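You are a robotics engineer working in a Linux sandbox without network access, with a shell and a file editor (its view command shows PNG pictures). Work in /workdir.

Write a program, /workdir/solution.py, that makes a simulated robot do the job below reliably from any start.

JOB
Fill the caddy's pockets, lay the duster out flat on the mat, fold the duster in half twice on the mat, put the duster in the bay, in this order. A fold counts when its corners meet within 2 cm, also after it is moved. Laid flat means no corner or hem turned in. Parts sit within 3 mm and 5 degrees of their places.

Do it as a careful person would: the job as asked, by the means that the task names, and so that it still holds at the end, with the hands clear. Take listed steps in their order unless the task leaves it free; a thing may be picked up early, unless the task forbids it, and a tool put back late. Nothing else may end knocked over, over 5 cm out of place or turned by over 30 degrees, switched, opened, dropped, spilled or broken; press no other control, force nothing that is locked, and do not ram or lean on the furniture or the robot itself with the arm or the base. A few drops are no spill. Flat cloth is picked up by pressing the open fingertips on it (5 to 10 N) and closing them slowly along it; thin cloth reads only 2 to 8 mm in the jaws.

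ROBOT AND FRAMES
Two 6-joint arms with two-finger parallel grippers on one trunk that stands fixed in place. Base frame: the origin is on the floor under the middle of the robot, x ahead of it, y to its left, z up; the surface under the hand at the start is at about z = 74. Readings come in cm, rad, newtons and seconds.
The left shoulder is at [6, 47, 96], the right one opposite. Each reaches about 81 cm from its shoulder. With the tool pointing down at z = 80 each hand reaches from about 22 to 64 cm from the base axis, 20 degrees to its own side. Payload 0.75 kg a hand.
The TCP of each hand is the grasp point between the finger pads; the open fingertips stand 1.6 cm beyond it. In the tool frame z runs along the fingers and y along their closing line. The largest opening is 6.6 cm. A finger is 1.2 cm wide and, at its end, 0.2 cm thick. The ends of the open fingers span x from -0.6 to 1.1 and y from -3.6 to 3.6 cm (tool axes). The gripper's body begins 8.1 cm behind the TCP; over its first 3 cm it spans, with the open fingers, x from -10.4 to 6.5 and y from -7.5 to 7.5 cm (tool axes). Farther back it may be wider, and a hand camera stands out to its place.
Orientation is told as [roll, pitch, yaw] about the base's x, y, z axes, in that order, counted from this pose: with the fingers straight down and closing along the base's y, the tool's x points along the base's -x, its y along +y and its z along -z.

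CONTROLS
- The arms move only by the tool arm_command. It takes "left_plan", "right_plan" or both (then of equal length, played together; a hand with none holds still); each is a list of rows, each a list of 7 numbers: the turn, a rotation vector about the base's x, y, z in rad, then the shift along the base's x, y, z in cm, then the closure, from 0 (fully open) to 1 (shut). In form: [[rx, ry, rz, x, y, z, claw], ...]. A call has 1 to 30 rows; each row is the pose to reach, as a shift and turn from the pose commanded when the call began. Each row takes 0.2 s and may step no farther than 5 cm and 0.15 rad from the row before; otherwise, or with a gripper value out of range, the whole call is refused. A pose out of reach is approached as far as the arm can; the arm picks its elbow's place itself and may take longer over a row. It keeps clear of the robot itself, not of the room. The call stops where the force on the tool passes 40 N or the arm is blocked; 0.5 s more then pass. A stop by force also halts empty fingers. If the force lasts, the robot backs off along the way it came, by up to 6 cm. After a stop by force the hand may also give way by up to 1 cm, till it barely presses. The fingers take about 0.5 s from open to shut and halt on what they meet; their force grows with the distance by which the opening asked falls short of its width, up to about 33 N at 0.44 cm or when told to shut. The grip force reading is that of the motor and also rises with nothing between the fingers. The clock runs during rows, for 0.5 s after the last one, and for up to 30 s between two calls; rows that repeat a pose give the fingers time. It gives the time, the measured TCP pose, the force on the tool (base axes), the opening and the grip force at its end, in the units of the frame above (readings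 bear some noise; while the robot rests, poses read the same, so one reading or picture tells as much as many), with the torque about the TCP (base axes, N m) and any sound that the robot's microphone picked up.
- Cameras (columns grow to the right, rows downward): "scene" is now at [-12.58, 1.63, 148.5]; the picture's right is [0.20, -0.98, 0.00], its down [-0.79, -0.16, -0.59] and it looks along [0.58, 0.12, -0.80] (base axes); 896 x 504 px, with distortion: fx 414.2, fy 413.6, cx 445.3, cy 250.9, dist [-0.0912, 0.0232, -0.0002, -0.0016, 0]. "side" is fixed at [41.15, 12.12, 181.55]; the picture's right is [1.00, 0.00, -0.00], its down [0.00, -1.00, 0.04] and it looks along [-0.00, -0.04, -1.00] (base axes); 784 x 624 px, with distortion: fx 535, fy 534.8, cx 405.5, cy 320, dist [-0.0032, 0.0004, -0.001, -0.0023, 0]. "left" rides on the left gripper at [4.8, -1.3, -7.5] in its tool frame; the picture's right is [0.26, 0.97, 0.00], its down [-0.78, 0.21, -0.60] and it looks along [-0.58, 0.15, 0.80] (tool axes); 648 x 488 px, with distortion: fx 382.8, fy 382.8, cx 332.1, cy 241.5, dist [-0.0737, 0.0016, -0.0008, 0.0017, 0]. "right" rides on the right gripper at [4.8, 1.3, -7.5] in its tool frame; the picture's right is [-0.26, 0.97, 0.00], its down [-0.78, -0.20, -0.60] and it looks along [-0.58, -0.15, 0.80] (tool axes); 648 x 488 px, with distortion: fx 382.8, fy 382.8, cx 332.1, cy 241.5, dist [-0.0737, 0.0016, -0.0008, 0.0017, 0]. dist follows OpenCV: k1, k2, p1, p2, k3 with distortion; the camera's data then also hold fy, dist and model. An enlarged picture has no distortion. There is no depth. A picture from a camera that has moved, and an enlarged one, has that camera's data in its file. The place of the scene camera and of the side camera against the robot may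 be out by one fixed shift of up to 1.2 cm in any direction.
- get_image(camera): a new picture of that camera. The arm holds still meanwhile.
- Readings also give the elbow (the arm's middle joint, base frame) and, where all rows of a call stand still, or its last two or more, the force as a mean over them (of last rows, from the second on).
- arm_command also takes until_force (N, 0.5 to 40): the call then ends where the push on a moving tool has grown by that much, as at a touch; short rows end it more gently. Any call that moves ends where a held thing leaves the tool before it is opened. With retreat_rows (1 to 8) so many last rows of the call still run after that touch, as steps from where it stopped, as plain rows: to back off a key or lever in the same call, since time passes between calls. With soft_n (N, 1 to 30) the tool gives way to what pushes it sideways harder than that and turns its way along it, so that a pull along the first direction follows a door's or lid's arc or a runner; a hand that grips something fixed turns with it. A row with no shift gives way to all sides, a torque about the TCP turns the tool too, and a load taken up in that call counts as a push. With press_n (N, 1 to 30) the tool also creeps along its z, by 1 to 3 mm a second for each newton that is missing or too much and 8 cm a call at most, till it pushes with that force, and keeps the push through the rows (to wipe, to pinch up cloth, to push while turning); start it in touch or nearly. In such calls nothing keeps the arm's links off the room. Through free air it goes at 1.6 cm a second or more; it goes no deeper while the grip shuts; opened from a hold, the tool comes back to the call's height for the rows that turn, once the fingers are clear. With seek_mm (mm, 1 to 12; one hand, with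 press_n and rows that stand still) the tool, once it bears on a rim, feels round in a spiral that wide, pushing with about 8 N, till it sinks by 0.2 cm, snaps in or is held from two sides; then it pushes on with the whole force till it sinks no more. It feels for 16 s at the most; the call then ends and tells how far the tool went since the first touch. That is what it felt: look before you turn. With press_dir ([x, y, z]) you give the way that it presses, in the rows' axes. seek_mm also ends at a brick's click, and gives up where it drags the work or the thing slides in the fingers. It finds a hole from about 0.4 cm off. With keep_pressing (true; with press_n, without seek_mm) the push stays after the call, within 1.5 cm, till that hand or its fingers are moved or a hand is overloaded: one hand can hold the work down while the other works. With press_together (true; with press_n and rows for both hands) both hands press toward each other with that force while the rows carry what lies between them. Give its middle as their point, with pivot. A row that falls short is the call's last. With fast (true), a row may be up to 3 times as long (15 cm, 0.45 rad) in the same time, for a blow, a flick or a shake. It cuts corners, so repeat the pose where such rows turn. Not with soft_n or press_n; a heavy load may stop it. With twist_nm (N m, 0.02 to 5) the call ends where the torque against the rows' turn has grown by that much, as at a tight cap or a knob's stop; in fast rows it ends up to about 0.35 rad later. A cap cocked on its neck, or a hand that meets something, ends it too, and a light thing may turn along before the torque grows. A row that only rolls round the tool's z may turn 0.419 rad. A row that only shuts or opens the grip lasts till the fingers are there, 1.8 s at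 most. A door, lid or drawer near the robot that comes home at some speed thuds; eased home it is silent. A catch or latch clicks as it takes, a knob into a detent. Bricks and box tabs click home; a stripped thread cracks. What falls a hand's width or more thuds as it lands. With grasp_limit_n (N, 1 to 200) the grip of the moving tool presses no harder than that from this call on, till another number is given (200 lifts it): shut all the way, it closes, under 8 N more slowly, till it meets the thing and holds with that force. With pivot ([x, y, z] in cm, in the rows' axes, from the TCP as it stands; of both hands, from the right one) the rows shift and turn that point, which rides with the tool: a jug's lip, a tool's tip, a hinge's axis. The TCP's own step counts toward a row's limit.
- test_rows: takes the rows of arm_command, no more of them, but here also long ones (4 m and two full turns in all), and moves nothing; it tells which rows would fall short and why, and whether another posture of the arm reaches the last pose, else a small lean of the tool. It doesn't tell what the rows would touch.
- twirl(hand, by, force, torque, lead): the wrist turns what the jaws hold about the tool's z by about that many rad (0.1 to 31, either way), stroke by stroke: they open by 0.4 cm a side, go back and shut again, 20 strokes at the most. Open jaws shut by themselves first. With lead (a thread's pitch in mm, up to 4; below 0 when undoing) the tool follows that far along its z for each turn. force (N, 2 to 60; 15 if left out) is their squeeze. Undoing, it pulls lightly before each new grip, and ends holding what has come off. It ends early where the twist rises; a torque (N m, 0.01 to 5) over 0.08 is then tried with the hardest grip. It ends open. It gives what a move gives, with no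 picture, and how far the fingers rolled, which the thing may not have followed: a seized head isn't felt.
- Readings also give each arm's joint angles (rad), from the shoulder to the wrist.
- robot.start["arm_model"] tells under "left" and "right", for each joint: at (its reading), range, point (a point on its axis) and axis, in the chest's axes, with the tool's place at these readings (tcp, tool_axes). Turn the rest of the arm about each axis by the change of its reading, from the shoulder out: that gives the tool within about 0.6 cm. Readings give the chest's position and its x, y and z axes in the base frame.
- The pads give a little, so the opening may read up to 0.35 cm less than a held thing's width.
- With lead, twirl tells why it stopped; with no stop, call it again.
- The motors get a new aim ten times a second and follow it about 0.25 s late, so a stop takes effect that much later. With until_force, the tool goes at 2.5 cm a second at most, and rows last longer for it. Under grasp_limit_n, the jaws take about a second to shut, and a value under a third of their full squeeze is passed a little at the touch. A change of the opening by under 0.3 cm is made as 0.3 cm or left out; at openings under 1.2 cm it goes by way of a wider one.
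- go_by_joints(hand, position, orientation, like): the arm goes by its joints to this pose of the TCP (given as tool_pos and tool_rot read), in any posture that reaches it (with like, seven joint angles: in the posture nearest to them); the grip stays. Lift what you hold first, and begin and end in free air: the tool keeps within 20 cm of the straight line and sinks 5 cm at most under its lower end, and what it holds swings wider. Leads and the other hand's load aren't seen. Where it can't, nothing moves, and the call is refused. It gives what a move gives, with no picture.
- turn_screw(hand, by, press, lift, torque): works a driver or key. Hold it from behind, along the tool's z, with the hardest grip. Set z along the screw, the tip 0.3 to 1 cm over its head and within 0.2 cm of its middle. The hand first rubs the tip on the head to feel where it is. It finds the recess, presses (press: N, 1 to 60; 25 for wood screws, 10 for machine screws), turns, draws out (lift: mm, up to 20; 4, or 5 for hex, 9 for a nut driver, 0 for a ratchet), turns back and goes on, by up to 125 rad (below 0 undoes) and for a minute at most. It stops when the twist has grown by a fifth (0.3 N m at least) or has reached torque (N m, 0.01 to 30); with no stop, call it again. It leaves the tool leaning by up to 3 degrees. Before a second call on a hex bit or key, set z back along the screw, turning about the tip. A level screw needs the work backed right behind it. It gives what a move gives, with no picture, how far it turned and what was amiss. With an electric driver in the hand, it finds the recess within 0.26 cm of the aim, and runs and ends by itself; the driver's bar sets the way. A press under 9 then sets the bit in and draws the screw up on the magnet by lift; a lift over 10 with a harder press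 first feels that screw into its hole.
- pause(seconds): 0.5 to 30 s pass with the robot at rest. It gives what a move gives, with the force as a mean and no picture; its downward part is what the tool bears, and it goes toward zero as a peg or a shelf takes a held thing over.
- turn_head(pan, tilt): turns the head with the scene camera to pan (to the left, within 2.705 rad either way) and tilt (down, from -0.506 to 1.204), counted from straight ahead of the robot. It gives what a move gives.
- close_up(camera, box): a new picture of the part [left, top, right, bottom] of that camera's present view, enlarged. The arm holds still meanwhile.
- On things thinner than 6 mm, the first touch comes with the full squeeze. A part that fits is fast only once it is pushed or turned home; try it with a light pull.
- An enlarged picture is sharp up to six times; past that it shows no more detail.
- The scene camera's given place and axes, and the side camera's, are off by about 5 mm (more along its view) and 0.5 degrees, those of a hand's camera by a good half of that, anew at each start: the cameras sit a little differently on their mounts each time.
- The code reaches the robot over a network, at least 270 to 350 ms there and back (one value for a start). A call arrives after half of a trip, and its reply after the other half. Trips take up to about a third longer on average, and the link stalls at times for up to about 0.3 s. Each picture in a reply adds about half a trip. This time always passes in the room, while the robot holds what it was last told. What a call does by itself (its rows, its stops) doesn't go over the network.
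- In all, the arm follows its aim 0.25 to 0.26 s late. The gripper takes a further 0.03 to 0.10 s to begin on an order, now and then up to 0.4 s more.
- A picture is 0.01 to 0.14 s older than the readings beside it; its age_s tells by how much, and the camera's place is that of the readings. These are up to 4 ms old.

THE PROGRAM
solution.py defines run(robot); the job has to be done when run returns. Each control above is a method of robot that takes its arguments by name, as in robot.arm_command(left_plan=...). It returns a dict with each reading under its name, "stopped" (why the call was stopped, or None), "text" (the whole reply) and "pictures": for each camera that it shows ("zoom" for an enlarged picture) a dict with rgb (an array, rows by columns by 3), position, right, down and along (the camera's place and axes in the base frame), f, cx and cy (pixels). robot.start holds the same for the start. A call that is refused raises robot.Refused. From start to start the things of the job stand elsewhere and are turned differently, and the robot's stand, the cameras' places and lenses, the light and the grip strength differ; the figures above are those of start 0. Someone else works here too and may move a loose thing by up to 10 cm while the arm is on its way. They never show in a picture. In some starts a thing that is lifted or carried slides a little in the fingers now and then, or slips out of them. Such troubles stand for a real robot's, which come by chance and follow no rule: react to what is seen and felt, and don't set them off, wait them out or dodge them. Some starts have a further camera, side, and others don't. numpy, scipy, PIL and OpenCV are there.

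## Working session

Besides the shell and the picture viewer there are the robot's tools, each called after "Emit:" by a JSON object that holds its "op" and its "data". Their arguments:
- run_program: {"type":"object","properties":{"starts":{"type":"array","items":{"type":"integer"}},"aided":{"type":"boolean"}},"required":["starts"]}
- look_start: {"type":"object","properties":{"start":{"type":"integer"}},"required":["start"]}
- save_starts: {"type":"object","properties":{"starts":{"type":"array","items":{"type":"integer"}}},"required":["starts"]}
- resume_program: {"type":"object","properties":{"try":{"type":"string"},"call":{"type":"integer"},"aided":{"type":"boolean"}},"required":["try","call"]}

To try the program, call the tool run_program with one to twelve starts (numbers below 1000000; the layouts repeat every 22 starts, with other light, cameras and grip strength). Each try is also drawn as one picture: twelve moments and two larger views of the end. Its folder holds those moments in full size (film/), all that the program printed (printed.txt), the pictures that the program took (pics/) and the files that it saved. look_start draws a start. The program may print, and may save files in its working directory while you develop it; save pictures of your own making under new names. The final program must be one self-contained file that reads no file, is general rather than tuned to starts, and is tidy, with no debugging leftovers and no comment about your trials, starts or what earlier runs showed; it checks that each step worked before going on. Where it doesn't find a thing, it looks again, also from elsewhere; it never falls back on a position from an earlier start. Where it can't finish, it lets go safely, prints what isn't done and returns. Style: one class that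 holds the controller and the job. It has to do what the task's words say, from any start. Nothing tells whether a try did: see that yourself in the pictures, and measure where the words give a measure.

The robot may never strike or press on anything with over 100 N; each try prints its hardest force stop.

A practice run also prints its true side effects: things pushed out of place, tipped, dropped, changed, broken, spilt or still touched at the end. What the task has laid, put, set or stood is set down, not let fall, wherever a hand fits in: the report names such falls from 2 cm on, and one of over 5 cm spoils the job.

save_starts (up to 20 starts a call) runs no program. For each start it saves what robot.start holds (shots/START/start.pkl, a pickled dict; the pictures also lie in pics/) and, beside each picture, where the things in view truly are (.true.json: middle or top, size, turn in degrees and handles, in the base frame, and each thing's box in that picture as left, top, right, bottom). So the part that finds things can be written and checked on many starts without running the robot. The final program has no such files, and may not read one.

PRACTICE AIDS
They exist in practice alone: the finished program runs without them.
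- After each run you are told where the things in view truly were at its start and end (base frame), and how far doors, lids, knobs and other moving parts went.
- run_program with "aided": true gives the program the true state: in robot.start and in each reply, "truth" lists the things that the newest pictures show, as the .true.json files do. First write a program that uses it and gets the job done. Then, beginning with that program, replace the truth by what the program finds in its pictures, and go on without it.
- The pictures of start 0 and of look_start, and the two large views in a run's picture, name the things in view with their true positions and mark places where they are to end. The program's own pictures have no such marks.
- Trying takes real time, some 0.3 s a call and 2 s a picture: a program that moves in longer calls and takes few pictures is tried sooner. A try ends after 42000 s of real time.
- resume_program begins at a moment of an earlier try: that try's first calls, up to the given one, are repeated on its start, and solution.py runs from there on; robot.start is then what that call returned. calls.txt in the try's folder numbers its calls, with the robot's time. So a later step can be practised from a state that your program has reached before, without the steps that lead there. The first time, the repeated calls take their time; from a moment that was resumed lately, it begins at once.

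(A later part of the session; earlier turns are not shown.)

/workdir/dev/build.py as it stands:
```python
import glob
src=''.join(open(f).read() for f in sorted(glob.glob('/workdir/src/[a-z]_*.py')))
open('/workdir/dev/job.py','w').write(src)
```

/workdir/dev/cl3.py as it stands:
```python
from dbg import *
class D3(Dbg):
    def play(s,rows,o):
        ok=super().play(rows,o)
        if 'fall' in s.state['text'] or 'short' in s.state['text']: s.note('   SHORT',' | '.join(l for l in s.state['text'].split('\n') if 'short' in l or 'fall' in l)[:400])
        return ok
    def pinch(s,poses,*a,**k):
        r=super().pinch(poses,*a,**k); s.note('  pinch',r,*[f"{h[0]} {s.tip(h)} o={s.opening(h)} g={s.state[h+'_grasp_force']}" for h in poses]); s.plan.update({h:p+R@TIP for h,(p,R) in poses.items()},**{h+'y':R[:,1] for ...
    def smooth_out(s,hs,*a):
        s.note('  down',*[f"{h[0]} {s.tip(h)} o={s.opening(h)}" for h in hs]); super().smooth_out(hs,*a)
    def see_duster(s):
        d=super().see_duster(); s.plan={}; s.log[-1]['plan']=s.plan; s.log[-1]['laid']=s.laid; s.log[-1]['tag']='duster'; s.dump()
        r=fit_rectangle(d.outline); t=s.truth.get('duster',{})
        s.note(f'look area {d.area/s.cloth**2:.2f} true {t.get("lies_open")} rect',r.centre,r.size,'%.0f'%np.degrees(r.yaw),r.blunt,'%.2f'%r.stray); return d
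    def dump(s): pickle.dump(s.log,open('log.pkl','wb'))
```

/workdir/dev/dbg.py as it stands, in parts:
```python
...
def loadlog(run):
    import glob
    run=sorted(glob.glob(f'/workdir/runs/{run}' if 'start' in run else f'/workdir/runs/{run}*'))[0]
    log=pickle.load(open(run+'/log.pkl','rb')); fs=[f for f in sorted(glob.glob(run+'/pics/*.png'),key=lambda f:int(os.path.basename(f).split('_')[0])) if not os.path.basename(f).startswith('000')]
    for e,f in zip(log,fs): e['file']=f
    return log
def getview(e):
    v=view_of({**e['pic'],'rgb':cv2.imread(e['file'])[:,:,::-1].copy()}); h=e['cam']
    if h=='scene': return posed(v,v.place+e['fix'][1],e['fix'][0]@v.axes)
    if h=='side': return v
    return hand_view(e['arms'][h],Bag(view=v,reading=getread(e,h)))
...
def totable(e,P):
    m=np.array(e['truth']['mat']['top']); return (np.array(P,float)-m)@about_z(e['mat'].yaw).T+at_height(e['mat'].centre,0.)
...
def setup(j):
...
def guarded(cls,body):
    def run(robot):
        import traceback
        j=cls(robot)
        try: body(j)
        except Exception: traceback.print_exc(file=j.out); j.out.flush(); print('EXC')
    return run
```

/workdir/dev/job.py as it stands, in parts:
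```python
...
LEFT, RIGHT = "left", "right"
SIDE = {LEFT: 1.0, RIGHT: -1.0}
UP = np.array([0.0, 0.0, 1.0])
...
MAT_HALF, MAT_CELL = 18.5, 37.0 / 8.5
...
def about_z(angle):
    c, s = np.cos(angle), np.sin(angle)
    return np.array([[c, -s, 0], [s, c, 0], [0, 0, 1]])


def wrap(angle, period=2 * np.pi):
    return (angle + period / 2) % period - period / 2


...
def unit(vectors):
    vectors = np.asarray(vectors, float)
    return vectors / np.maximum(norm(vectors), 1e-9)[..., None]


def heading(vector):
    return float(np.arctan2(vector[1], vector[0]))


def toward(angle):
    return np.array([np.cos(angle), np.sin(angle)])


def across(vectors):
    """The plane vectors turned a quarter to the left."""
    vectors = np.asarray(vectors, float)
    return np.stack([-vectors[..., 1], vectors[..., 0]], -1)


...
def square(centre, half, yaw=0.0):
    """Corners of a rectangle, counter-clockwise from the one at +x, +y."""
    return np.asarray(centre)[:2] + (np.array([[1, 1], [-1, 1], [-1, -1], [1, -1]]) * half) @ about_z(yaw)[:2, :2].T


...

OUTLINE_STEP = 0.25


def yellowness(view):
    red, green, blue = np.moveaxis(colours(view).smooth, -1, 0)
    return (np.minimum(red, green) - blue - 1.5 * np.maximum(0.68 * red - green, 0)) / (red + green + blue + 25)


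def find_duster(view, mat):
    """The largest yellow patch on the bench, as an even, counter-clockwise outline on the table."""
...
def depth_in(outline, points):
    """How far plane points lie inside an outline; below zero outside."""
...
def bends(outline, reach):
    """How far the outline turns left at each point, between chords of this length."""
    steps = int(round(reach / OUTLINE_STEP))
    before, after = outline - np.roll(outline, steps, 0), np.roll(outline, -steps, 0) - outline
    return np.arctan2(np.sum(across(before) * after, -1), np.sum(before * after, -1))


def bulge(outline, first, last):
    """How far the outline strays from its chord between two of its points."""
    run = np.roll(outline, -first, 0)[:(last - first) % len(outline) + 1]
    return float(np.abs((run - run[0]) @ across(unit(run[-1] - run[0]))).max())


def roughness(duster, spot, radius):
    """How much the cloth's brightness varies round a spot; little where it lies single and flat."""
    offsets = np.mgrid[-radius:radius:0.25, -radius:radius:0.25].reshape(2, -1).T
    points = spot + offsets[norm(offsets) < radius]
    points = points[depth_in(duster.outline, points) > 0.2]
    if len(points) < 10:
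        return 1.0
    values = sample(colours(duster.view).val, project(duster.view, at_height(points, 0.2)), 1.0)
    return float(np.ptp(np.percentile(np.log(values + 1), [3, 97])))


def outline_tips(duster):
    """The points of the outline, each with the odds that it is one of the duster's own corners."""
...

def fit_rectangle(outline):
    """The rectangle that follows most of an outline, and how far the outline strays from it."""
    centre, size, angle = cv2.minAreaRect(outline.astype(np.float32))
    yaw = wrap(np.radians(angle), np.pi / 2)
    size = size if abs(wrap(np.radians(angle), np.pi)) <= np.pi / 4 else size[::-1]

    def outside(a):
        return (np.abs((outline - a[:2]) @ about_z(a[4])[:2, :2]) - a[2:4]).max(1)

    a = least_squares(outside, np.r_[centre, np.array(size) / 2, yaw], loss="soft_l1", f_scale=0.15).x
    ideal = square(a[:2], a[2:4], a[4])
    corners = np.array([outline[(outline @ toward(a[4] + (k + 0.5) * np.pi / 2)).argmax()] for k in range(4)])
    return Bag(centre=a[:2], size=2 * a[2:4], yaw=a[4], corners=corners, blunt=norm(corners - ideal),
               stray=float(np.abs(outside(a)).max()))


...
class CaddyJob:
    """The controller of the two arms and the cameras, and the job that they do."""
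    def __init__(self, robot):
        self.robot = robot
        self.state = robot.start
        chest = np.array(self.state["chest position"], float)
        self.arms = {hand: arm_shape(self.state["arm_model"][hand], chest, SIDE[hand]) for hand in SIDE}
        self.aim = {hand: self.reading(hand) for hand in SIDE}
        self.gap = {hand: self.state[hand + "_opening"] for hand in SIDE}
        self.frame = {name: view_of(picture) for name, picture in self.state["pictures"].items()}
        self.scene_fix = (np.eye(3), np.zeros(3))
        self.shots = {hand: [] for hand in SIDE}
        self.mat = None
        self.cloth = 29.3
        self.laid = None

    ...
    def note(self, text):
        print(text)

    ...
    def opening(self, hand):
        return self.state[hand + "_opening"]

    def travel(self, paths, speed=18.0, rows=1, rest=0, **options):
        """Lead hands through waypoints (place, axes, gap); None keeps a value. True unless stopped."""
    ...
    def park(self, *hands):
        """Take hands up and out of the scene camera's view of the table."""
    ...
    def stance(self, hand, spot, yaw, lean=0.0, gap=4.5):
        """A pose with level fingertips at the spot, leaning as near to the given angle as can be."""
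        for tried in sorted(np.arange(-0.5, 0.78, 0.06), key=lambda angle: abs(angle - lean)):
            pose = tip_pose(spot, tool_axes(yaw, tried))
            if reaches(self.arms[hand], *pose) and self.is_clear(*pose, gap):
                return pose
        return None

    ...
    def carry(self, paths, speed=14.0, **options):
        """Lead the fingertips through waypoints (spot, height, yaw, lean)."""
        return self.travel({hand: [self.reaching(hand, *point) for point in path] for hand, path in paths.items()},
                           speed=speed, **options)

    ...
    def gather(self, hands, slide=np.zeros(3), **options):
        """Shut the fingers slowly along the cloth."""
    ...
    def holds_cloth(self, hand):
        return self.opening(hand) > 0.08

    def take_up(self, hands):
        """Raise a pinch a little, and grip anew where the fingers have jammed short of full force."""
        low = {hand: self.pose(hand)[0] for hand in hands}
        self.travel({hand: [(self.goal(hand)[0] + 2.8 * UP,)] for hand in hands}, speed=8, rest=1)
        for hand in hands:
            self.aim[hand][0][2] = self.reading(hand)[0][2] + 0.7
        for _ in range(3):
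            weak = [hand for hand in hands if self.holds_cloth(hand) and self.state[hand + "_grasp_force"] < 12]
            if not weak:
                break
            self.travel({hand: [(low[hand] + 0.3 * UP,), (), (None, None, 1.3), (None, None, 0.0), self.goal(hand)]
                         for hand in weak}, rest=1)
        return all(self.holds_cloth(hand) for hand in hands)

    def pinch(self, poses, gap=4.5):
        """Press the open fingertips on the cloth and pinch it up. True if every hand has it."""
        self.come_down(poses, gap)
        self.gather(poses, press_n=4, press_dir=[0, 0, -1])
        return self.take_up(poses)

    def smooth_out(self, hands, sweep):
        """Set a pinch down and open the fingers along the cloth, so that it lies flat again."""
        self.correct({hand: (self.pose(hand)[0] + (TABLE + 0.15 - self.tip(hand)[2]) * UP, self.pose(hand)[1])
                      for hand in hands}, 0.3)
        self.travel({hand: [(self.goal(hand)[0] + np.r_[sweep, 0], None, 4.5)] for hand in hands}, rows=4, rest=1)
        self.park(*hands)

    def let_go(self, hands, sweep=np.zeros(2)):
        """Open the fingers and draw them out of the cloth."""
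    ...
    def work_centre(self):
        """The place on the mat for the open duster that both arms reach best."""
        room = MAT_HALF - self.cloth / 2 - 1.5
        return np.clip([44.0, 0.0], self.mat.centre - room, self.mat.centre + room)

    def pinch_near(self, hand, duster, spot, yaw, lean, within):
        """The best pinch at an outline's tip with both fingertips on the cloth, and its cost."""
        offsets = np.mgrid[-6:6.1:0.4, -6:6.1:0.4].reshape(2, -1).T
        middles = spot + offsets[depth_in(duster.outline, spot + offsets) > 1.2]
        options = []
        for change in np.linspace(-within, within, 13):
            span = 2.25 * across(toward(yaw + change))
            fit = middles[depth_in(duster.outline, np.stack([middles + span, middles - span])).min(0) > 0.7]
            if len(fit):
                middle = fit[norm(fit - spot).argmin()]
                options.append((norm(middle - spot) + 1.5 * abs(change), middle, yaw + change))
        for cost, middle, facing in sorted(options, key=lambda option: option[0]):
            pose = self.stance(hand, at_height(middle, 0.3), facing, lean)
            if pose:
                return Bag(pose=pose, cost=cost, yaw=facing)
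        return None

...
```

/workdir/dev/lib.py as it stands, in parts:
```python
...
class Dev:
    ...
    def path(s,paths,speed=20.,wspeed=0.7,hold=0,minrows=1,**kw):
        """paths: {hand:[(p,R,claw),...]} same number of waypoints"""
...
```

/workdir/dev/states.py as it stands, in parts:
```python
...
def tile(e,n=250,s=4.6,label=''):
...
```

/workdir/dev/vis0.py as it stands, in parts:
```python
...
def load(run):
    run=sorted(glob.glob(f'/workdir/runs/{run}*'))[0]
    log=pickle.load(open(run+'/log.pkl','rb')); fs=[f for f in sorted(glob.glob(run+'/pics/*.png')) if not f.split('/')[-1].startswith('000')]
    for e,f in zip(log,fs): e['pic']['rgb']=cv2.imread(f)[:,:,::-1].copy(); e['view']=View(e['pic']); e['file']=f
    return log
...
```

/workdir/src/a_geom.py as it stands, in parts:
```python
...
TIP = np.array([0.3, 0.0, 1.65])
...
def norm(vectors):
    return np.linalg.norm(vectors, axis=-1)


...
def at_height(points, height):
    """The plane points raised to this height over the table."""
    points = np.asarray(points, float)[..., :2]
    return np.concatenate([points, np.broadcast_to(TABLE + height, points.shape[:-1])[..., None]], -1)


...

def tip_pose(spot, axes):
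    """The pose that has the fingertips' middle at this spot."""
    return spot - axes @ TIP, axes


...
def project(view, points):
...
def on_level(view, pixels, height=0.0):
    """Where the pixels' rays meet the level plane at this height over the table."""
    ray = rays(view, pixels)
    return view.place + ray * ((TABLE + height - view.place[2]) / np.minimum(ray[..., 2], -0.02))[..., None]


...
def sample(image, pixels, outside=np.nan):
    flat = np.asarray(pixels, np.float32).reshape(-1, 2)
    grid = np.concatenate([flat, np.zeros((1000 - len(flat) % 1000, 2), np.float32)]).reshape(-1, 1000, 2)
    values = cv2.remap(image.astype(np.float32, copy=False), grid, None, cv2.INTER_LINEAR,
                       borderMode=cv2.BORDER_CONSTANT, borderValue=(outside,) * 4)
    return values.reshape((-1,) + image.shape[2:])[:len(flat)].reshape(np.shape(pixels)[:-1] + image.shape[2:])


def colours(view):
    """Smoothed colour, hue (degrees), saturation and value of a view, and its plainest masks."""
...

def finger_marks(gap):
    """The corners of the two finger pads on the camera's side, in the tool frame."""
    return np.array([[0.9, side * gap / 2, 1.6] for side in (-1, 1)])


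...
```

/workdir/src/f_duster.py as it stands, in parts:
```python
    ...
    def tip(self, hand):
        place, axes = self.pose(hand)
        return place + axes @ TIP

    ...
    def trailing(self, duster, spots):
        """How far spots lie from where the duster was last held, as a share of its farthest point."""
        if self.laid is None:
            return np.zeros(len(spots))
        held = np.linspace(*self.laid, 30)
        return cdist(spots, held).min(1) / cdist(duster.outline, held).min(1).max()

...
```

```bash
cd /workdir; python3 - <<'E'
s=open('src/a_geom.py').read()
s=s[:s.index('\n\ndef finger_marks')]
s=s.replace('''def tip_pose(spot, axes):
    """The pose that has the fingertips' middle at this spot."""
    return spot - axes @ TIP, axes
''','''def tip_offset(axes):
    """From the TCP to the point midway between the fingertips' lowest edges."""
    return axes @ (TIP + [0.6 * np.clip(-axes[2, 0] / 0.2, -1, 1), 0, 0])


def tip_pose(spot, axes):
    return spot - tip_offset(axes), axes
''')
open('src/a_geom.py','w').write(s)
s=open('src/f_duster.py').read()
s=s.replace("return place + axes @ TIP","return place + tip_offset(axes)")
open('src/f_duster.py','w').write(s)
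s=open('dev/cl3.py').read()
s=s.replace("p+R@TIP","p+tip_offset(R)")
open('dev/cl3.py','w').write(s)
E
python3 dev/build.py; cat > dev/tipdata.py <<'E'
import sys; sys.path.insert(0,'/workdir/dev')
from states import *
def feats(d,i):
    o=d.outline; m=colours(d.view); v=d.view
    if not hasattr(d,'G'):
        lum=cv2.GaussianBlur(np.log(m.smooth[...,0]+m.smooth[...,1]+10),(0,0),.6)
        sc=norm(project(v,at_height(d.centre+[0,1],0.))-project(v,at_height(d.centre,0.)))
        d.G=np.hypot(*np.gradient(lum))*sc; d.Y=yellowness(v); d.L=lum
        P=d.centre+np.mgrid[-20:20:.7,-20:20:.7].reshape(2,-1).T; P=P[depth_in(o,P)>.5]; px=project(v,at_height(P,.2)); d.Y0=np.median(sample(d.Y,px,0)); d.G0=np.median(sample(d.G,px,0)); d.L0=np.median(sample(lum,px,0))
    f=[bends(o,r)[i] for r in (.5,1.,2.,4.5)]
    off=np.mgrid[-4:4:.2,-4:4:.2].reshape(2,-1).T; P=o[i]+off; dep=depth_in(o,P); r=norm(off)
    for rad in (2.,4.):
        k=(r<rad)&(dep>.35); px=project(v,at_height(P[k],.2))
        if k.sum()<5: f+=[0,.3,.3]; continue
        f+=[np.log(np.percentile(sample(d.G,px,0),97)/d.G0),1-np.percentile(sample(d.Y,px,0),5)/d.Y0,np.ptp(np.percentile(sample(d.L,px,0),[3,97]))]
    return f
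names='b.5 b1 b2 b4.5 g2 sheen2 rough2 g4 sheen4 rough4 trail'.split()
def collect(nums):
    X=[];Y=[];I=[]
    for run in sorted(glob.glob('/workdir/runs/*')):
        b=os.path.basename(run)
        if int(b[:3]) not in nums: continue
        cf=run+'/tips.pkl'
        if not os.path.exists(cf):
            rows=[]; last=None
            for e in loadlog(b):
                if e['tag']!='duster' or 'duster' not in e['truth']: continue
                v=getview(e); d=find_duster(v,e['mat']); C=on_level(v,project(v,totable(e,e['truth']['duster']['own_corners'])),.2)[:,:2]
                if last is not None and norm(C-last).max()<2: continue
                last=C; tips=outline_tips(d); tr=CaddyJob.trailing(Bag(laid=e['laid']),d,[t.spot for t in tips])
                for t,s in zip(tips,tr): rows.append((feats(d,t.index)+[s],norm(C-t.spot).min(),(b,e['n'],t.spot)))
            pickle.dump(rows,open(cf,'wb'))
        for x,y,i in pickle.load(open(cf,'rb')): X.append(x);Y.append(y);I.append(i)
    return np.array(X),np.array(Y),I
def logit(X,y,lam=.3):
    from scipy.optimize import minimize
    mu,sd=X.mean(0),X.std(0); Z=np.c_[(X-mu)/sd,np.ones(len(X))]
    w=minimize(lambda w:np.sum(np.logaddexp(0,-(2*y-1)*(Z@w)))+lam*w[:-1]@w[:-1],np.zeros(Z.shape[1])).x
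    return np.r_[w[:-1]/sd,w[-1]-(w[:-1]/sd)@mu],w,1/(1+np.exp(-Z@w))
if __name__=='__main__':
    X,D,I=collect(range(20,200)); y=D<1.3; print(len(y),y.sum())
    for k,n in enumerate(names): print(n,np.percentile(X[y,k],[10,50,90]),np.percentile(X[~y,k],[10,50,90]))
    W,w,p=logit(X,y); print(dict(zip(names,w.round(2))),'ll',-np.mean(np.log(np.where(y,p,1-p))),'err',np.sum((p>.5)!=y))
E
python3 dev/tipdata.py
```

```text
123 37
b.5 [0.7  0.98 1.42] [0.27 0.52 1.14]
b1 [0.93 1.26 1.64] [0.4  0.74 1.33]
b2 [1.08 1.39 1.68] [0.57 0.92 1.49]
b4.5 [0.58 1.43 1.69] [0.41 1.02 1.35]
g2 [0.53 0.83 1.56] [0.51 1.56 2.64]
sheen2 [-0.05  0.07  0.3 ] [0.04 0.2  0.34]
rough2 [0.05 0.08 0.19] [0.07 0.19 0.52]
g4 [0.59 0.82 2.32] [0.66 1.98 2.67]
sheen4 [0.03 0.13 0.36] [0.14 0.24 0.34]
rough4 [0.06 0.13 0.48] [0.1  0.34 0.64]
trail [0.   0.67 1.  ] [0.   0.05 0.8 ]
{'b.5': np.float64(1.45), 'b1': np.float64(-0.24), 'b2': np.float64(0.22), 'b4.5': np.float64(0.07), 'g2': np.float64(-0.56), 'sheen2': np.float64(-0.39), 'rough2': np.float64(-0.85), 'g4': np.float64(0.28), 'sheen4': np.float64(-0.22), 'rough4': np.float64(-0.18), 'trail': np.float64(0.74)} ll 0.31212460360272665 err 16
```

```bash
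cd /workdir; python3 - <<'E'
s=open('src/b_cloth.py').read()
a=s.index('def roughness'); b=s.index('def fit_rectangle')
s=s[:a]+'''def cloth_near(duster, spot, radius, step):
    """Pixels of the cloth round a spot, clear of its outline."""
    offsets = np.mgrid[-radius:radius:step, -radius:radius:step].reshape(2, -1).T
    points = spot + offsets[norm(offsets) < radius]
    depth = depth_in(duster.outline, points)
    return project(duster.view, at_height(points[depth >= min(0.35, depth.max())], 0.2))


def outline_tips(duster, laid):
    """The points of the outline, each with the odds that it is one of the duster's own corners.

    A corner is crisp and evenly lit, and lies far from where the duster was last held. The end of
    a fold is blunt, has a grey sheen, or has an inner edge running into it.
    """
    outline, smooth = duster.outline, colours(duster.view).smooth
    light = cv2.GaussianBlur(np.log(smooth[..., 0] + smooth[..., 1] + 10), (0, 0), 0.6)
    slope, yellow = np.hypot(*np.gradient(light)), yellowness(duster.view)
    whole = cloth_near(duster, duster.centre, 20, 0.7)
    plain_slope, plain_yellow = (np.median(sample(image, whole, 0)) for image in (slope, yellow))
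    trailing = np.zeros(len(outline)) if laid is None else cdist(outline, np.linspace(*laid, 30)).min(1)
    fine, middle = bends(outline, 0.5), bends(outline, 2.0)
    sharp = bends(outline, 0.75) + middle
    tips = []
    for index in np.nonzero((sharp == ndimage.maximum_filter1d(sharp, 19, mode="wrap")) & (middle > 0.5))[0]:
        close, wide = (cloth_near(duster, outline[index], radius, 0.2) for radius in (2.0, 4.0))
        rough = np.ptp(np.percentile(sample(light, wide, 0), [3, 97]))
        signs = [min(fine[index], 1.3), min(middle[index], 1.6),
                 np.log(np.percentile(sample(slope, close, 0), 97) / plain_slope + 0.01),
                 1 - np.percentile(sample(yellow, close, 0), 5) / plain_yellow, rough,
                 trailing[index] / max(trailing.max(), 1), 1]
        tips.append(Bag(index=int(index), spot=outline[index], rough=rough, signs=signs,
                        odds=float(1 / (1 + np.exp(-np.dot(CORNER_WEIGHTS, signs))))))
    return tips


def pair_merit(duster, a, b):
    """What a pass from two tips is worth: most when they are the ends of one hem."""
    length = norm(a.spot - b.spot)
    strays = min(bulge(duster.outline, a.index, b.index), bulge(duster.outline, b.index, a.index))
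    hem = np.exp(-(strays / 2.0) ** 2) * min(length / 27, 1) ** 2 * (length < CLOTH + 2)
    both, neither = a.odds * b.odds, (1 - a.odds) * (1 - b.odds)
    return (both * (0.85 + 0.15 * hem if length < CLOTH + 2 else 0.55)
            + (1 - both - neither) * (0.3 + 0.4 * hem) + neither * 0.15)


'''+s[b:]
s=s.replace("OUTLINE_STEP = 0.25\n","CLOTH = 29.3\nOUTLINE_STEP = 0.25\nCORNER_WEIGHTS = [4.0, 0.8, -0.9, -3.0, -2.0, 1.9, -3.2]\n")
s+='''

def has_shape(shape, depth, width, within):
    """Whether a fitted rectangle is a whole one of about this size along x and along y."""
    return bool(np.abs(shape.size - [depth, width]).max() < within and shape.stray < within
                and shape.blunt.max() < 1.3 * within)
'''
open('src/b_cloth.py','w').write(s)

s=open('src/f_duster.py').read()
a=s.index('    def pinch(self'); b=s.index('    def smooth_out')
s=s[:a]+'''    def pinch(self, poses, gap=4.5, inward=None):
        """Press the open fingertips on the cloth and pinch it up. True if every hand has it.

        A hand that comes up empty tries again, a little nearer to the inward point if one is given.
        """
        empty = dict(poses)
        for _ in range(3):
            self.come_down(empty, gap)
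            self.gather(empty, press_n=4, press_dir=[0, 0, -1])
            self.take_up(empty)
            empty = {hand: (place if inward is None else place + np.r_[1.2 * unit(inward - place[:2]), 0], axes)
                     for hand, (place, axes) in empty.items() if not self.holds_cloth(hand)}
            if not empty:
                break
        return all(map(self.holds_cloth, poses))

'''+s[b:]
s=s.replace('''                         for hand in weak}, rest=1)
        return all(self.holds_cloth(hand) for hand in hands)
''','''                         for hand in weak}, rest=1)
''')
s=s.replace("self.cloth","CLOTH")
s=s[:s.index('    def pinch_near')]+'''    def pinch_near(self, hand, duster, tip, yaw, lean, within):
        """The best pinch at an outline's tip with both fingertips well on the cloth, and its cost."""
        offsets = np.mgrid[-7:7.1:0.35, -7:7.1:0.35].reshape(2, -1).T
        middles = tip.spot + offsets[depth_in(duster.outline, tip.spot + offsets) > 1.2]
        parallax = np.clip(4 * tip.rough - 0.6, 0, 1.5) * unit(tip.spot - duster.view.place[:2])
        options = []
        for change in np.linspace(-within, within, 13):
            ends = square([0, 0], [1.05, 2.25], yaw + change)
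            depth = depth_in(duster.outline, middles + np.vstack([ends, ends + parallax])[:, None]).min(0)
            costs = norm(middles - tip.spot) + 6 * np.maximum(0.7 - depth, 0)
            if len(costs):
                options.append((costs.min() + 1.2 * abs(change), middles[costs.argmin()], yaw + change))
        for cost, middle, facing in sorted(options, key=lambda option: option[0]):
            pose = self.stance(hand, at_height(middle, 0.3), facing, lean)
            if pose:
                return Bag(pose=pose, cost=cost, yaw=facing)
        return None

    def pinch_pair(self, duster, tips):
        """Pinches for both hands at two tips of the outline, facing one another, or None."""
        line = np.pi / 2 + wrap(heading(tips[LEFT].spot - tips[RIGHT].spot) - np.pi / 2)
        if abs(line - np.pi / 2) > 1.9:
            return None
        for lean in (0.3, 0.7):
            grips = {hand: self.pinch_near(hand, duster, tips[hand], line - np.pi * (hand == LEFT), lean, 1.5)
                     for hand in SIDE}
            if not all(grips.values()):
                return None
            if cdist(*(body(*grip.pose, 4.5) for grip in grips.values())).min() > 3:
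                return grips
        return None

    def best_pair(self, duster, tips):
        """The best two-handed pass that the arms can make, or None."""
        pairs = [(pair_merit(duster, a, b), a, b) for a, b in permutations(tips, 2) if norm(a.spot - b.spot) > 14]
        best = None
        for merit, a, b in sorted(pairs, key=lambda pair: -pair[0])[:24]:
            grips = self.pinch_pair(duster, {LEFT: a, RIGHT: b}) if best is None or merit > best.merit else None
            if grips:
                merit -= 0.02 * sum(max(grip.cost - 3.5, 0) for grip in grips.values())
                if best is None or merit > best.merit:
                    best = Bag(merit=merit, grips=grips, way=np.sign((duster.centre - a.spot) @ across(a.spot - b.spot)))
        return best

    def best_single(self, duster, tips):
        """The tip that is most likely a corner, as a hand and its pinch."""
        for tip in sorted(tips, key=lambda tip: -tip.odds - 0.02 * norm(tip.spot - duster.centre)):
            for hand in SIDE:
                grip = self.pinch_near(hand, duster, tip, heading(tip.spot - self.arms[hand].shoulder[:2]), 0.0, 1.5)
                if grip:
                    return hand, grip
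        return None

    def hold_apart(self, centre, width, height, line=np.pi / 2):
        """Waypoints for both hands at the ends of a level line."""
        lean = float(np.interp(width, [12, 22], [0.75, 0.3]))
        return {hand: (np.asarray(centre) + SIDE[hand] * width / 2 * toward(line), height,
                       line - np.pi * (hand == LEFT), lean) for hand in SIDE}

    def carry_apart(self, lines, **options):
        lines = [self.hold_apart(*line) for line in lines]
        return self.carry({hand: [line[hand] for line in lines] for hand in SIDE}, **options)

    def hand_span(self):
        return float(norm(self.tip(LEFT) - self.tip(RIGHT)))

    def hang_between(self, centre, width, height, **options):
        """Lift what both hands hold, and swing it square to the robot."""
        left, right = self.tip(LEFT)[:2], self.tip(RIGHT)[:2]
        start, twist = (left + right) / 2, wrap(heading(left - right) - np.pi / 2)
        self.carry_apart([(start + part ** 2 * (centre - start), width, part * height,
                           np.pi / 2 + twist * (1 - part ** 2)) for part in np.linspace(0.25, 1, 4)], **options)

    def pull_taut(self, centre, width, height):
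        """Draw the hands apart till the cloth holds them back."""
        while width < 42 and width - self.hand_span() < 1.7 and all(map(self.holds_cloth, SIDE)):
            width += 2.0
            self.carry_apart([(centre, width, height)], rest=1)
        return self.hand_span() + 0.8

    def spread(self, duster, plan):
        """Hang the duster between two pinches and lay it down on the mat, moving along x."""
        if not self.pinch({hand: grip.pose for hand, grip in plan.grips.items()}, inward=duster.centre):
            self.smooth_out(SIDE, [0, 0])
            return
        centre, width, way = self.work_centre(), self.hand_span() + 0.8, np.array([plan.way, 0])
        self.hang_between(centre - 8 * way, width, 30.0)
        width = self.pull_taut(centre - 8 * way, width, 30.0)
        end = centre + (CLOTH / 2 - 4.8) * way
        self.carry_apart([(end - 29 * way, width, 30.0)], rest=3)
        self.carry_apart([(end - back * way, width, height) for back, height in ((26.5, 24.5), (2, 3.0), (0, 1.0))])
        self.smooth_out(SIDE, 2.6 * way)
        self.laid = [end + [0, side * width / 2] for side in (1, -1)]

    def trail(self, duster, hand, grip):
        """Hang the duster from one pinch, so that it untwists, and trail it across the mat."""
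        if not self.pinch({hand: grip.pose}, inward=duster.centre):
            self.park(hand)
            return
        start, end = self.work_centre() + {LEFT: [[-1, -14], [-6, 22]], RIGHT: [[13, 6], [-12, -12]]}[hand]
        yaw = heading(start - self.arms[hand].shoulder[:2])
        self.carry({hand: [(self.tip(hand), 15.0, grip.yaw), ((self.tip(hand)[:2] + start) / 2, 38.0, yaw),
                           (start, 40.0, yaw)]}, speed=16)
        self.carry({hand: [(start + part * (end - start), height, yaw)
                           for part, height in ((0.1, 32.0), (0.9, 4.5), (1.0, 1.5))]})
        self.smooth_out([hand], 1.5 * unit(end - start))
        self.laid = [end, end]

    def open_further(self, duster, afresh):
        """One pass toward a flat duster: between both hands, or, afresh, from one."""
        tips = outline_tips(duster, self.laid)
        plan = None if afresh else self.best_pair(duster, tips)
        single = None if plan else self.best_single(duster, tips)
        if plan:
            self.spread(duster, plan)
        elif single:
            self.trail(duster, *single)

    # ------------------------------------------------------------ folding

    def is_on_mat(self, shape):
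        return bool(np.abs((shape.corners - self.mat.centre) @ about_z(self.mat.yaw)[:2, :2]).max() < MAT_HALF)

    def first_fold_pinches(self, shape):
        """Pinches at both ends of the flat duster's middle line, or None if it doesn't lie right."""
        if not (has_shape(shape, CLOTH, CLOTH, 1.0) and self.is_on_mat(shape) and abs(shape.yaw) < 0.35):
            return None
        far_left, near_left, near_right, far_right = shape.corners
        ends = {}
        for hand, far, near in ((LEFT, far_left, near_left), (RIGHT, far_right, near_right)):
            slack = np.clip(CLOTH - 0.2 - norm(far - near), 0, 1) * np.sign(self.laid[0][0] - shape.centre[0])
            ends[hand] = (far + near) / 2 + (0.2 + slack / 2) * unit(far - near)
        line = heading(ends[LEFT] - ends[RIGHT])
        poses = {hand: self.stance(hand, at_height(ends[hand] - 2.2 * SIDE[hand] * toward(line), 0.3),
                                   line - np.pi * (hand == LEFT), 0.3) for hand in SIDE}
        return poses if all(poses.values()) else None

    def fold_lengthwise(self, poses):
        """Hang the duster from its middle line and lay it down with the crease toward the robot."""
        if not self.pinch(poses):
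            self.smooth_out(SIDE, [0, 0])
            return
        width = self.hand_span() + 0.8
        end = np.array([np.clip(42, *(self.mat.centre[0] + np.array([-8, 8]))) - 6.0, self.work_centre()[1]])
        self.hang_between(end + [16, 0], width, 16.0, speed=10, rest=3)
        self.carry_apart([(end + [back, 0], width, height) for back, height in ((12, 12.5), (2, 3.3), (0, 1.2))], speed=10)
        self.let_go(SIDE, np.array([-3.0, 0]))
        self.laid = [end + [0, side * width / 2] for side in (1, -1)]

    def fold_across(self, shape):
        """Fold the strip in half toward the caddy.

        A pinch takes only the upper layer, except at the crease. So a ridge is raised there first;
        it runs across both layers, and the fingers then close on it at the strip's middle.
        """
        hand = LEFT if shape.centre[1] > 3 else RIGHT
        out = toward(shape.yaw)
        middle = shape.centre + 0.4 * across(out)
        crease = self.stance(hand, at_height(middle - (shape.size[0] / 2 - 1.7) * out, 0.3), shape.yaw, gap=6.5)
        ridge = self.stance(hand, at_height(middle, 0.45), shape.yaw)
        if not (crease and ridge and self.pinch({hand: crease}, 6.5)):
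            self.park(hand)
            return
        self.travel({hand: [(crease[0] + 4 * UP,), (crease[0] + 0.3 * UP,), (None, None, 2.0), (crease[0] + 6 * UP,)]}, speed=7)
        self.come_down({hand: ridge}, 4.5, 5.0)
        self.gather([hand])
        self.take_up([hand])
        if self.opening(hand) < 0.34:
            self.smooth_out([hand], [0, 0])
            return
        end = np.array([middle[0], self.work_centre()[1] - 12])
        self.carry({hand: [(middle, 11.0, shape.yaw), (end + [0, 15], 16.0, 0.0)]}, speed=10, rest=3)
        self.carry({hand: [(end + [0, back], height, 0.0) for back, height in ((11, 12.5), (2, 3.8), (0, 1.5))]}, speed=10)
        self.let_go([hand], np.array([0, -3.0]))
        self.laid = [end + [side * CLOTH / 4, 0] for side in (1, -1)]
'''
open('src/f_duster.py','w').write(s)
s=open('src/d_ctrl.py').read()
s=s.replace("        self.cloth = 29.3\n","")
open('src/d_ctrl.py','w').write(s)
s=open('dev/states.py').read()
s=s.replace("outline_tips(d)","outline_tips(d,e.get('laid'))")
open('dev/states.py','w').write(s)
E
cat > dev/cl3.py <<'E'
from dbg import *
import job
class D3(Dbg):
    def play(s,rows,o):
        ok=super().play(rows,o)
        if 'short' in s.state['text']: s.note('   SHORT',' | '.join(l for l in s.state['text'].split('\n') if 'short' in l)[:300])
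        return ok
    def take_up(s,hs):
        super().take_up(hs); s.note('  up',*[f"{h[0]} {s.tip(h)} o={s.opening(h)} g={s.state[h+'_grasp_force']}" for h in hs])
    def come_down(s,poses,*a):
        super().come_down(poses,*a)
        for h,(p,R) in poses.items(): s.plan.setdefault(h,p+tip_offset(R)); s.plan.setdefault(h+'y',R[:,1])
        s.dump()
        s.note('  at',*[f"{h[0]} e={s.pose(h)[0]-p} lean={np.degrees(np.arcsin(-R[2,0])):.0f} F={s.state[h+'_wrist_force'][2]}" for h,(p,R) in poses.items()])
    def smooth_out(s,hs,*a):
        s.note('  down',*[f"{h[0]} {s.tip(h)} o={s.opening(h)}" for h in hs]); super().smooth_out(hs,*a)
    def pull_taut(s,*a):
        w=super().pull_taut(*a); s.note('  width %.1f'%w); return w
    def best_pair(s,*a):
        b=super().best_pair(*a); s.note('pair',b and (round(b.merit,2),b.way)); return b
    def see_duster(s):
        d=super().see_duster(); s.plan={}; s.log[-1]['plan']=s.plan; s.log[-1]['laid']=s.laid; s.log[-1]['tag']='duster'; s.dump()
        r=fit_rectangle(d.outline); t=s.truth.get('duster'); x=''
        if t:
            C=np.array(t['own_corners']); D=norm(C[:,None]-C[None]); x=f'true {t["lies_open"]} top {t["top_z"]-74:.1f} {[round(float(D[i,k]),1) for i,k in((0,1),(1,2),(2,3),(3,0),(0,2),(1,3))]}'
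        s.note(f'LOOK {d.area/CLOTH**2:.2f} at',r.centre-s.mat.centre,r.size,'%.0f'%np.degrees(r.yaw),r.blunt,'%.2f'%r.stray,x); s.save(f's{s.n}.pkl'); return d
    def dump(s): pickle.dump(s.log,open('log.pkl','wb'))
    def save(s,name):
        for v in s.frame.values(): v.maps.clear()
        pickle.dump({k:v for k,v in vars(s).items() if k not in('robot','out','log','shots')},open(name,'wb'))
    def cloth_loop(s,n,folds=0):
        for k in range(n):
            d=s.see_duster(); r=fit_rectangle(d.outline)
            if folds==2 and r.size.max()<19: break
            if folds>=1 and has_shape(r,CLOTH/2,CLOTH,1.5): s.note('FOLD2'); s.fold_across(r); folds=2; continue
            p=s.first_fold_pinches(r)
            if p: s.note('FOLD1'); s.fold_lengthwise(p); folds=1; continue
            folds=0; s.open_further(d,s.laid is None)
        else: s.see_duster()
E
python3 dev/build.py; cat > solution.py <<'E'
import sys; sys.path.insert(0,'/workdir/dev')
from cl3 import *
def body(j):
    setup(j); j.cloth_loop(8)
run=guarded(D3,body)
E
cat > dev/t14.py <<'E'
import sys; sys.path.insert(0,'/workdir/dev')
from states import *
ims=[]
for run,ns in (('020_start9',(3,14)),('020_start3',(40,51,66)),('020_start7',(40,75,90)),('020_start11',(14,39,61)),('020_start14',(51,))):
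  for e in [e for e in loadlog(run) if e['n'] in ns]:
    st=pickle.load(open(f'/workdir/shots/{run[9:]}/start.pkl','rb')); j=CaddyJob(Bag(start=st)); j.mat=e['mat']; j.arms=e['arms']; j.laid=e['laid']
    d=find_duster(getview(e),e['mat']); t=time.time(); tips=outline_tips(d,j.laid)
    if j.laid is None: h,g=j.best_single(d,tips); G={h:g}; m=''
    else: b=j.best_pair(d,tips); G=b.grips; m=' %.2f %d'%(b.merit,b.way)
    print(run,'%.1f'%(time.time()-t),end='; '); e['plan']={**{h:g.pose[0]+tip_offset(g.pose[1]) for h,g in G.items()},**{h+'y':g.pose[1][:,1] for h,g in G.items()}}
    ims.append(tile(e,260,5.2,run[9:]+m))
cv2.imwrite('/workdir/v/s.png',np.vstack([np.hstack(ims[:6]),np.hstack(ims[6:])]))
E
python3 dev/t14.py
```

```text
020_start9 0.1; 020_start9 0.7; 020_start3 0.0; 020_start3 0.2; 020_start3 0.1; 020_start7 0.1; 020_start7 0.2; 020_start7 0.1; 020_start11 0.2; 020_start11 0.3; 020_start11 0.4; 020_start14 0.3; 
```

View /workdir/v/s.png

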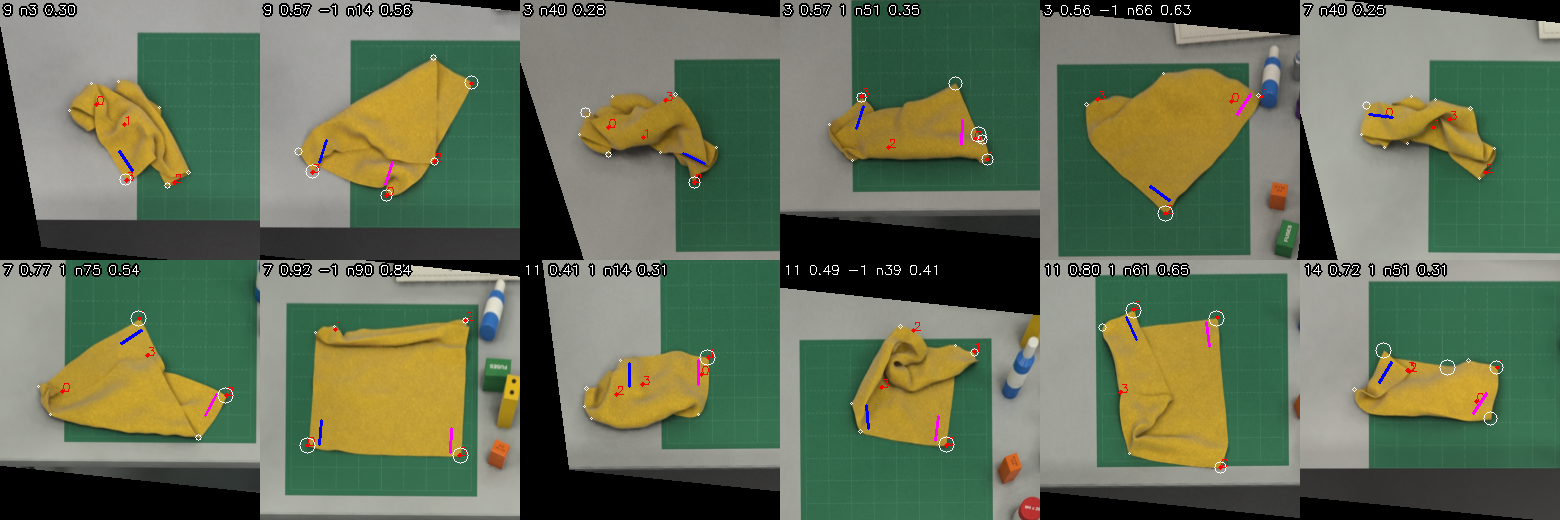

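Emit:
{"op": "run_program", "data": {"starts": [0,7,14,9,11,16], "aided": true}}

```text
start 0: the program ran to its end; ended at 334 s after 109 calls; force stops 1, the hardest at 41 N; side effects: none; picture: runs/023_start0/film.png
truly, at the start (base frame, cm): lens cleaner bottle middle [36.2, -11.3, 78.8], turned 108.0 degrees; pocket line tester middle [55.9, -7.0, 77.4], turned 114.0 degrees; pocket torch middle [64.8, -9.5, 77.8], turned 106.0 degrees; fuse case middle [49.5, -1.9, 75.8], turned -173.0 degrees; spare lock relay middle [32.9, -1.9, 75.9], turned -49.0 degrees; spare push switch middle [61.8, -1.7, 75.8], turned -48.0 degrees; small screw pot middle [48.3, -7.9, 76.0], turned -175.0 degrees; duster middle [52.2, 37.5, 75.8], its own corners [[54.3, 45.8, 74.1], [52.8, 37.3, 74.1], [42.3, 27.7, 74.1], [60.6, 35.2, 74.1]], 27% lying open; mat top [49.6, 19.0, 74.0], turned -90.0 degrees; bay top [55.6, -27.5, 74.4], turned -90.0 degrees; service caddy middle [48.8, -27.5, 75.2], turned -90.0 degrees
truly, at the end (base frame, cm): lens cleaner bottle middle [17.5, -8.5, 6.2], turned 17.0 degrees; pocket line tester middle [46.8, -9.1, 77.4], turned 155.0 degrees; pocket torch middle [64.8, -9.5, 77.8], turned 106.0 degrees; fuse case middle [40.9, -6.4, 76.3], turned -104.0 degrees; spare lock relay middle [32.9, -1.9, 75.9], turned -49.0 degrees; spare push switch middle [61.8, -1.7, 75.8], turned -48.0 degrees; small screw pot middle [48.5, -13.7, 76.1], turned 179.0 degrees; duster middle [42.3, 25.5, 74.7], its own corners [[42.2, 44.7, 75.0], [39.5, 17.4, 75.8], [45.3, 7.7, 74.9], [39.1, 24.6, 74.1]], 38% lying open; mat top [49.6, 19.0, 74.0], turned -90.0 degrees; bay top [55.7, -27.5, 74.4], turned -90.0 degrees; service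 caddy middle [48.8, -27.5, 75.2], turned -90.0 degrees

start 7: the program ran to its end; ended at 356 s after 121 calls; force stops 0; side effects: none; picture: runs/023_start7/film.png
truly, at the start (base frame, cm): lens cleaner bottle middle [59.5, -10.6, 78.8], turned -138.0 degrees; pocket line tester middle [46.4, -14.8, 77.4], turned -9.0 degrees; pocket torch middle [38.8, -22.0, 77.8], turned -135.0 degrees; fuse case middle [52.8, -12.8, 75.8], turned 86.0 degrees; spare lock relay middle [37.9, -13.3, 75.9], turned 66.0 degrees; spare push switch middle [64.7, -23.0, 75.8], turned -119.0 degrees; small screw pot middle [51.3, -21.6, 76.1], turned -89.0 degrees; duster middle [53.2, 27.9, 76.1], its own corners [[57.1, 35.8, 74.1], [55.0, 26.6, 74.1], [46.3, 16.5, 74.1], [56.5, 23.4, 74.1]], 22% lying open; mat top [49.6, 9.0, 74.0], turned -90.0 degrees; bay top [55.6, -37.5, 74.4], turned -90.0 degrees
truly, at the end (base frame, cm): lens cleaner bottle middle [64.1, -10.4, 78.8], turned -137.0 degrees; pocket line tester middle [47.2, -14.8, 77.4], turned -5.0 degrees; pocket torch middle [38.8, -22.0, 77.8], turned -135.0 degrees; fuse case middle [52.4, -14.3, 75.8], turned 82.0 degrees; spare lock relay middle [37.9, -13.3, 75.9], turned 66.0 degrees; spare push switch middle [64.7, -23.0, 75.8], turned -119.0 degrees; small screw pot middle [51.3, -21.6, 76.1], turned -89.0 degrees; duster middle [48.9, 5.1, 74.7], its own corners [[51.4, 11.8, 74.1], [31.6, 9.5, 76.1], [42.1, -12.0, 74.1], [52.7, 0.7, 74.7]], 71% lying open; mat top [49.6, 9.0, 74.0], turned -90.0 degrees; bay top [55.6, -37.5, 74.4], turned -90.0 degrees; service caddy middle [48.8, -37.5, 75.2], turned -90.0 degrees

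start 14: the program ran to its end; ended at 348 s after 122 calls; force stops 0; side effects: none; picture: runs/023_start14/film.png
truly, at the start (base frame, cm): lens cleaner bottle middle [22.9, -17.9, 78.8], turned 139.0 degrees; pocket line tester middle [35.0, -18.8, 77.4], turned 17.0 degrees; pocket torch middle [52.2, -17.6, 77.8], turned 60.0 degrees; fuse case middle [26.5, -24.2, 75.8], turned 11.0 degrees; spare lock relay middle [56.8, -26.5, 75.9], turned 84.0 degrees; spare push switch middle [44.8, -15.5, 75.8], turned -152.0 degrees; small screw pot middle [35.6, -26.9, 76.1], turned -70.0 degrees; duster middle [43.9, 25.0, 75.7], its own corners [[46.9, 32.7, 74.1], [45.3, 23.6, 74.1], [36.9, 13.8, 74.1], [46.8, 16.6, 75.0]], 20% lying open; mat top [39.6, 4.0, 74.0], turned -90.0 degrees; bay top [45.6, -42.5, 74.4], turned -90.0 degrees; service caddy middle [38.8, -42.5, 75.2], turned -90.0 degrees; leaflet middle [71.9, -21.0, 87.3], turned -97.0 degrees
truly, at the end (base frame, cm): lens cleaner bottle middle [22.9, -17.9, 78.8], turned 139.0 degrees; pocket line tester middle [35.0, -18.8, 77.4], turned 17.0 degrees; pocket torch middle [57.5, -24.0, 75.3], turned -108.0 degrees; fuse case middle [26.5, -24.2, 75.8], turned 11.0 degrees; spare lock relay middle [56.7, -26.7, 75.9], turned 81.0 degrees; spare push switch middle [44.8, -15.5, 75.8], turned -152.0 degrees; small screw pot middle [35.6, -26.9, 76.1], turned -70.0 degrees; duster middle [39.0, 0.7, 74.6], its own corners [[43.5, -14.5, 74.1], [44.2, -13.8, 75.6], [47.1, 14.7, 75.7], [44.6, 14.3, 75.4]], 48% lying open; mat top [39.6, 4.0, 74.0], turned -90.0 degrees; bay top [45.6, -42.5, 74.4], turned -90.0 degrees; service caddy middle [38.8, -42.5, 75.2], turned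 -90.0 degrees

start 9: the program ran to its end; ended at 295 s after 105 calls; force stops 0; side effects: none; picture: runs/023_start9/film.png
truly, at the start (base frame, cm): lens cleaner bottle middle [56.5, -36.7, 78.8], turned 165.0 degrees; pocket line tester middle [27.2, -33.4, 77.4], turned 69.0 degrees; pocket torch middle [35.5, -31.1, 77.8], turned 45.0 degrees; fuse case middle [42.3, -34.2, 75.8], turned 6.0 degrees; spare lock relay middle [41.6, -25.8, 75.9], turned 62.0 degrees; spare push switch middle [48.1, -28.5, 75.8], turned -164.0 degrees; small screw pot middle [50.2, -36.2, 76.0], turned -158.0 degrees; duster middle [39.4, 13.9, 75.5], its own corners [[44.1, 20.2, 74.1], [40.2, 14.9, 74.1], [29.0, 5.1, 74.1], [29.5, 14.5, 74.1]], 28% lying open; mat top [39.6, -6.0, 74.0], turned -90.0 degrees; bay top [45.6, -52.5, 74.4], turned -90.0 degrees; service caddy middle [38.8, -52.5, 75.2], turned -90.0 degrees; leaflet middle [74.3, -35.7, 87.3], turned -87.0 degrees
truly, at the end (base frame, cm): lens cleaner bottle middle [56.5, -36.7, 78.8], turned 165.0 degrees; pocket line tester middle [27.2, -33.4, 77.4], turned 69.0 degrees; pocket torch middle [35.5, -31.1, 77.8], turned 45.0 degrees; fuse case middle [42.3, -34.2, 75.8], turned 6.0 degrees; spare lock relay middle [41.6, -25.8, 75.9], turned 62.0 degrees; spare push switch middle [49.2, -29.8, 75.8], turned -166.0 degrees; small screw pot middle [50.2, -36.2, 76.0], turned -158.0 degrees; duster middle [40.8, -4.3, 74.3], its own corners [[28.0, 7.3, 74.1], [56.1, 7.8, 74.1], [52.7, -20.9, 74.1], [27.5, -14.8, 74.5]], 89% lying open; mat top [39.6, -6.0, 74.0], turned -90.0 degrees; bay top [45.6, -52.5, 74.4], turned -90.0 degrees; service caddy middle [38.8, -52.5,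 75.2], turned -90.0 degrees

start 11: the program ran to its end; ended at 307 s after 119 calls; force stops 0; side effects: none; picture: runs/023_start11/film.png
truly, at the start (base frame, cm): lens cleaner bottle middle [52.9, -33.0, 78.8], turned -82.0 degrees; pocket line tester middle [62.5, -37.3, 77.4], turned 138.0 degrees; pocket torch middle [45.5, -42.7, 77.8], turned -114.0 degrees; fuse case middle [38.9, -41.5, 75.8], turned -76.0 degrees; spare lock relay middle [36.7, -32.0, 75.9], turned -160.0 degrees; spare push switch middle [51.2, -42.2, 75.8], turned -40.0 degrees; small screw pot middle [28.0, -35.2, 76.0], turned -100.0 degrees; duster middle [40.7, 12.4, 75.7], its own corners [[41.3, 20.7, 74.1], [41.4, 12.7, 74.1], [39.2, -1.1, 74.1], [45.5, 12.8, 78.3]], 23% lying open; mat top [44.6, -11.0, 74.0], turned -90.0 degrees; bay top [50.6, -57.5, 74.4], turned -90.0 degrees; service caddy middle [43.8, -57.5, 75.2], turned -90.0 degrees
truly, at the end (base frame, cm): lens cleaner bottle middle [53.0, -33.0, 78.8], turned -74.0 degrees; pocket line tester middle [62.5, -37.3, 77.4], turned 138.0 degrees; pocket torch middle [45.5, -42.7, 77.8], turned -114.0 degrees; fuse case middle [38.9, -41.5, 75.8], turned -76.0 degrees; spare lock relay middle [36.7, -32.0, 75.9], turned -160.0 degrees; spare push switch middle [51.2, -42.2, 75.8], turned -40.0 degrees; small screw pot middle [28.0, -35.2, 76.0], turned -100.0 degrees; duster middle [42.2, -9.0, 74.2], its own corners [[27.9, 6.4, 74.2], [55.4, 3.3, 74.1], [56.4, -24.4, 74.7], [27.1, -23.2, 74.1]], 100% lying open; mat top [44.6, -11.0, 74.0], turned -90.0 degrees; bay top [50.6, -57.5, 74.4], turned -90.0 degrees; service caddy middle [43.8, -57.5, 75.2], turned -90.0 degrees

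start 16: the program ran to its end; ended at 386 s after 136 calls; force stops 0; side effects: none; picture: runs/023_start16/film.png
truly, at the start (base frame, cm): lens cleaner bottle middle [29.9, -28.0, 78.8], turned -121.0 degrees; pocket line tester middle [24.9, -36.0, 77.4], turned 55.0 degrees; pocket torch middle [54.7, -33.1, 77.8], turned -50.0 degrees; fuse case middle [22.1, -28.8, 75.8], turned 62.0 degrees; spare lock relay middle [42.2, -36.0, 75.9], turned -58.0 degrees; spare push switch middle [48.0, -27.8, 75.8], turned 69.0 degrees; small screw pot middle [41.6, -26.9, 76.1], turned -113.0 degrees; duster middle [43.1, 17.9, 75.9], its own corners [[47.3, 25.4, 74.1], [42.8, 18.2, 74.1], [32.7, 9.8, 74.1], [48.9, 13.4, 74.1]], 24% lying open; mat top [39.6, -6.0, 74.0], turned -90.0 degrees; bay top [45.6, -52.5, 74.4], turned -90.0 degrees; service caddy middle [38.8, -52.5, 75.2], turned -90.0 degrees
truly, at the end (base frame, cm): lens cleaner bottle middle [29.9, -28.0, 78.8], turned -121.0 degrees; pocket line tester middle [24.9, -36.0, 77.4], turned 55.0 degrees; pocket torch middle [54.7, -33.1, 77.8], turned -50.0 degrees; fuse case middle [22.1, -28.8, 75.8], turned 62.0 degrees; spare lock relay middle [42.2, -36.0, 75.9], turned -58.0 degrees; spare push switch middle [48.0, -27.8, 75.8], turned 69.0 degrees; small screw pot middle [44.2, -26.2, 76.1], turned -116.0 degrees; duster middle [41.9, -5.5, 74.3], its own corners [[56.1, -20.8, 74.1], [55.3, 7.4, 75.6], [34.7, 8.4, 74.1], [26.5, -19.6, 74.6]], 92% lying open; mat top [39.6, -6.0, 74.0], turned -90.0 degrees; bay top [45.6, -52.5, 74.4], turned -90.0 degrees; service caddy middle [38.8, -52.5, 75.2], turned -90.0 degrees
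```

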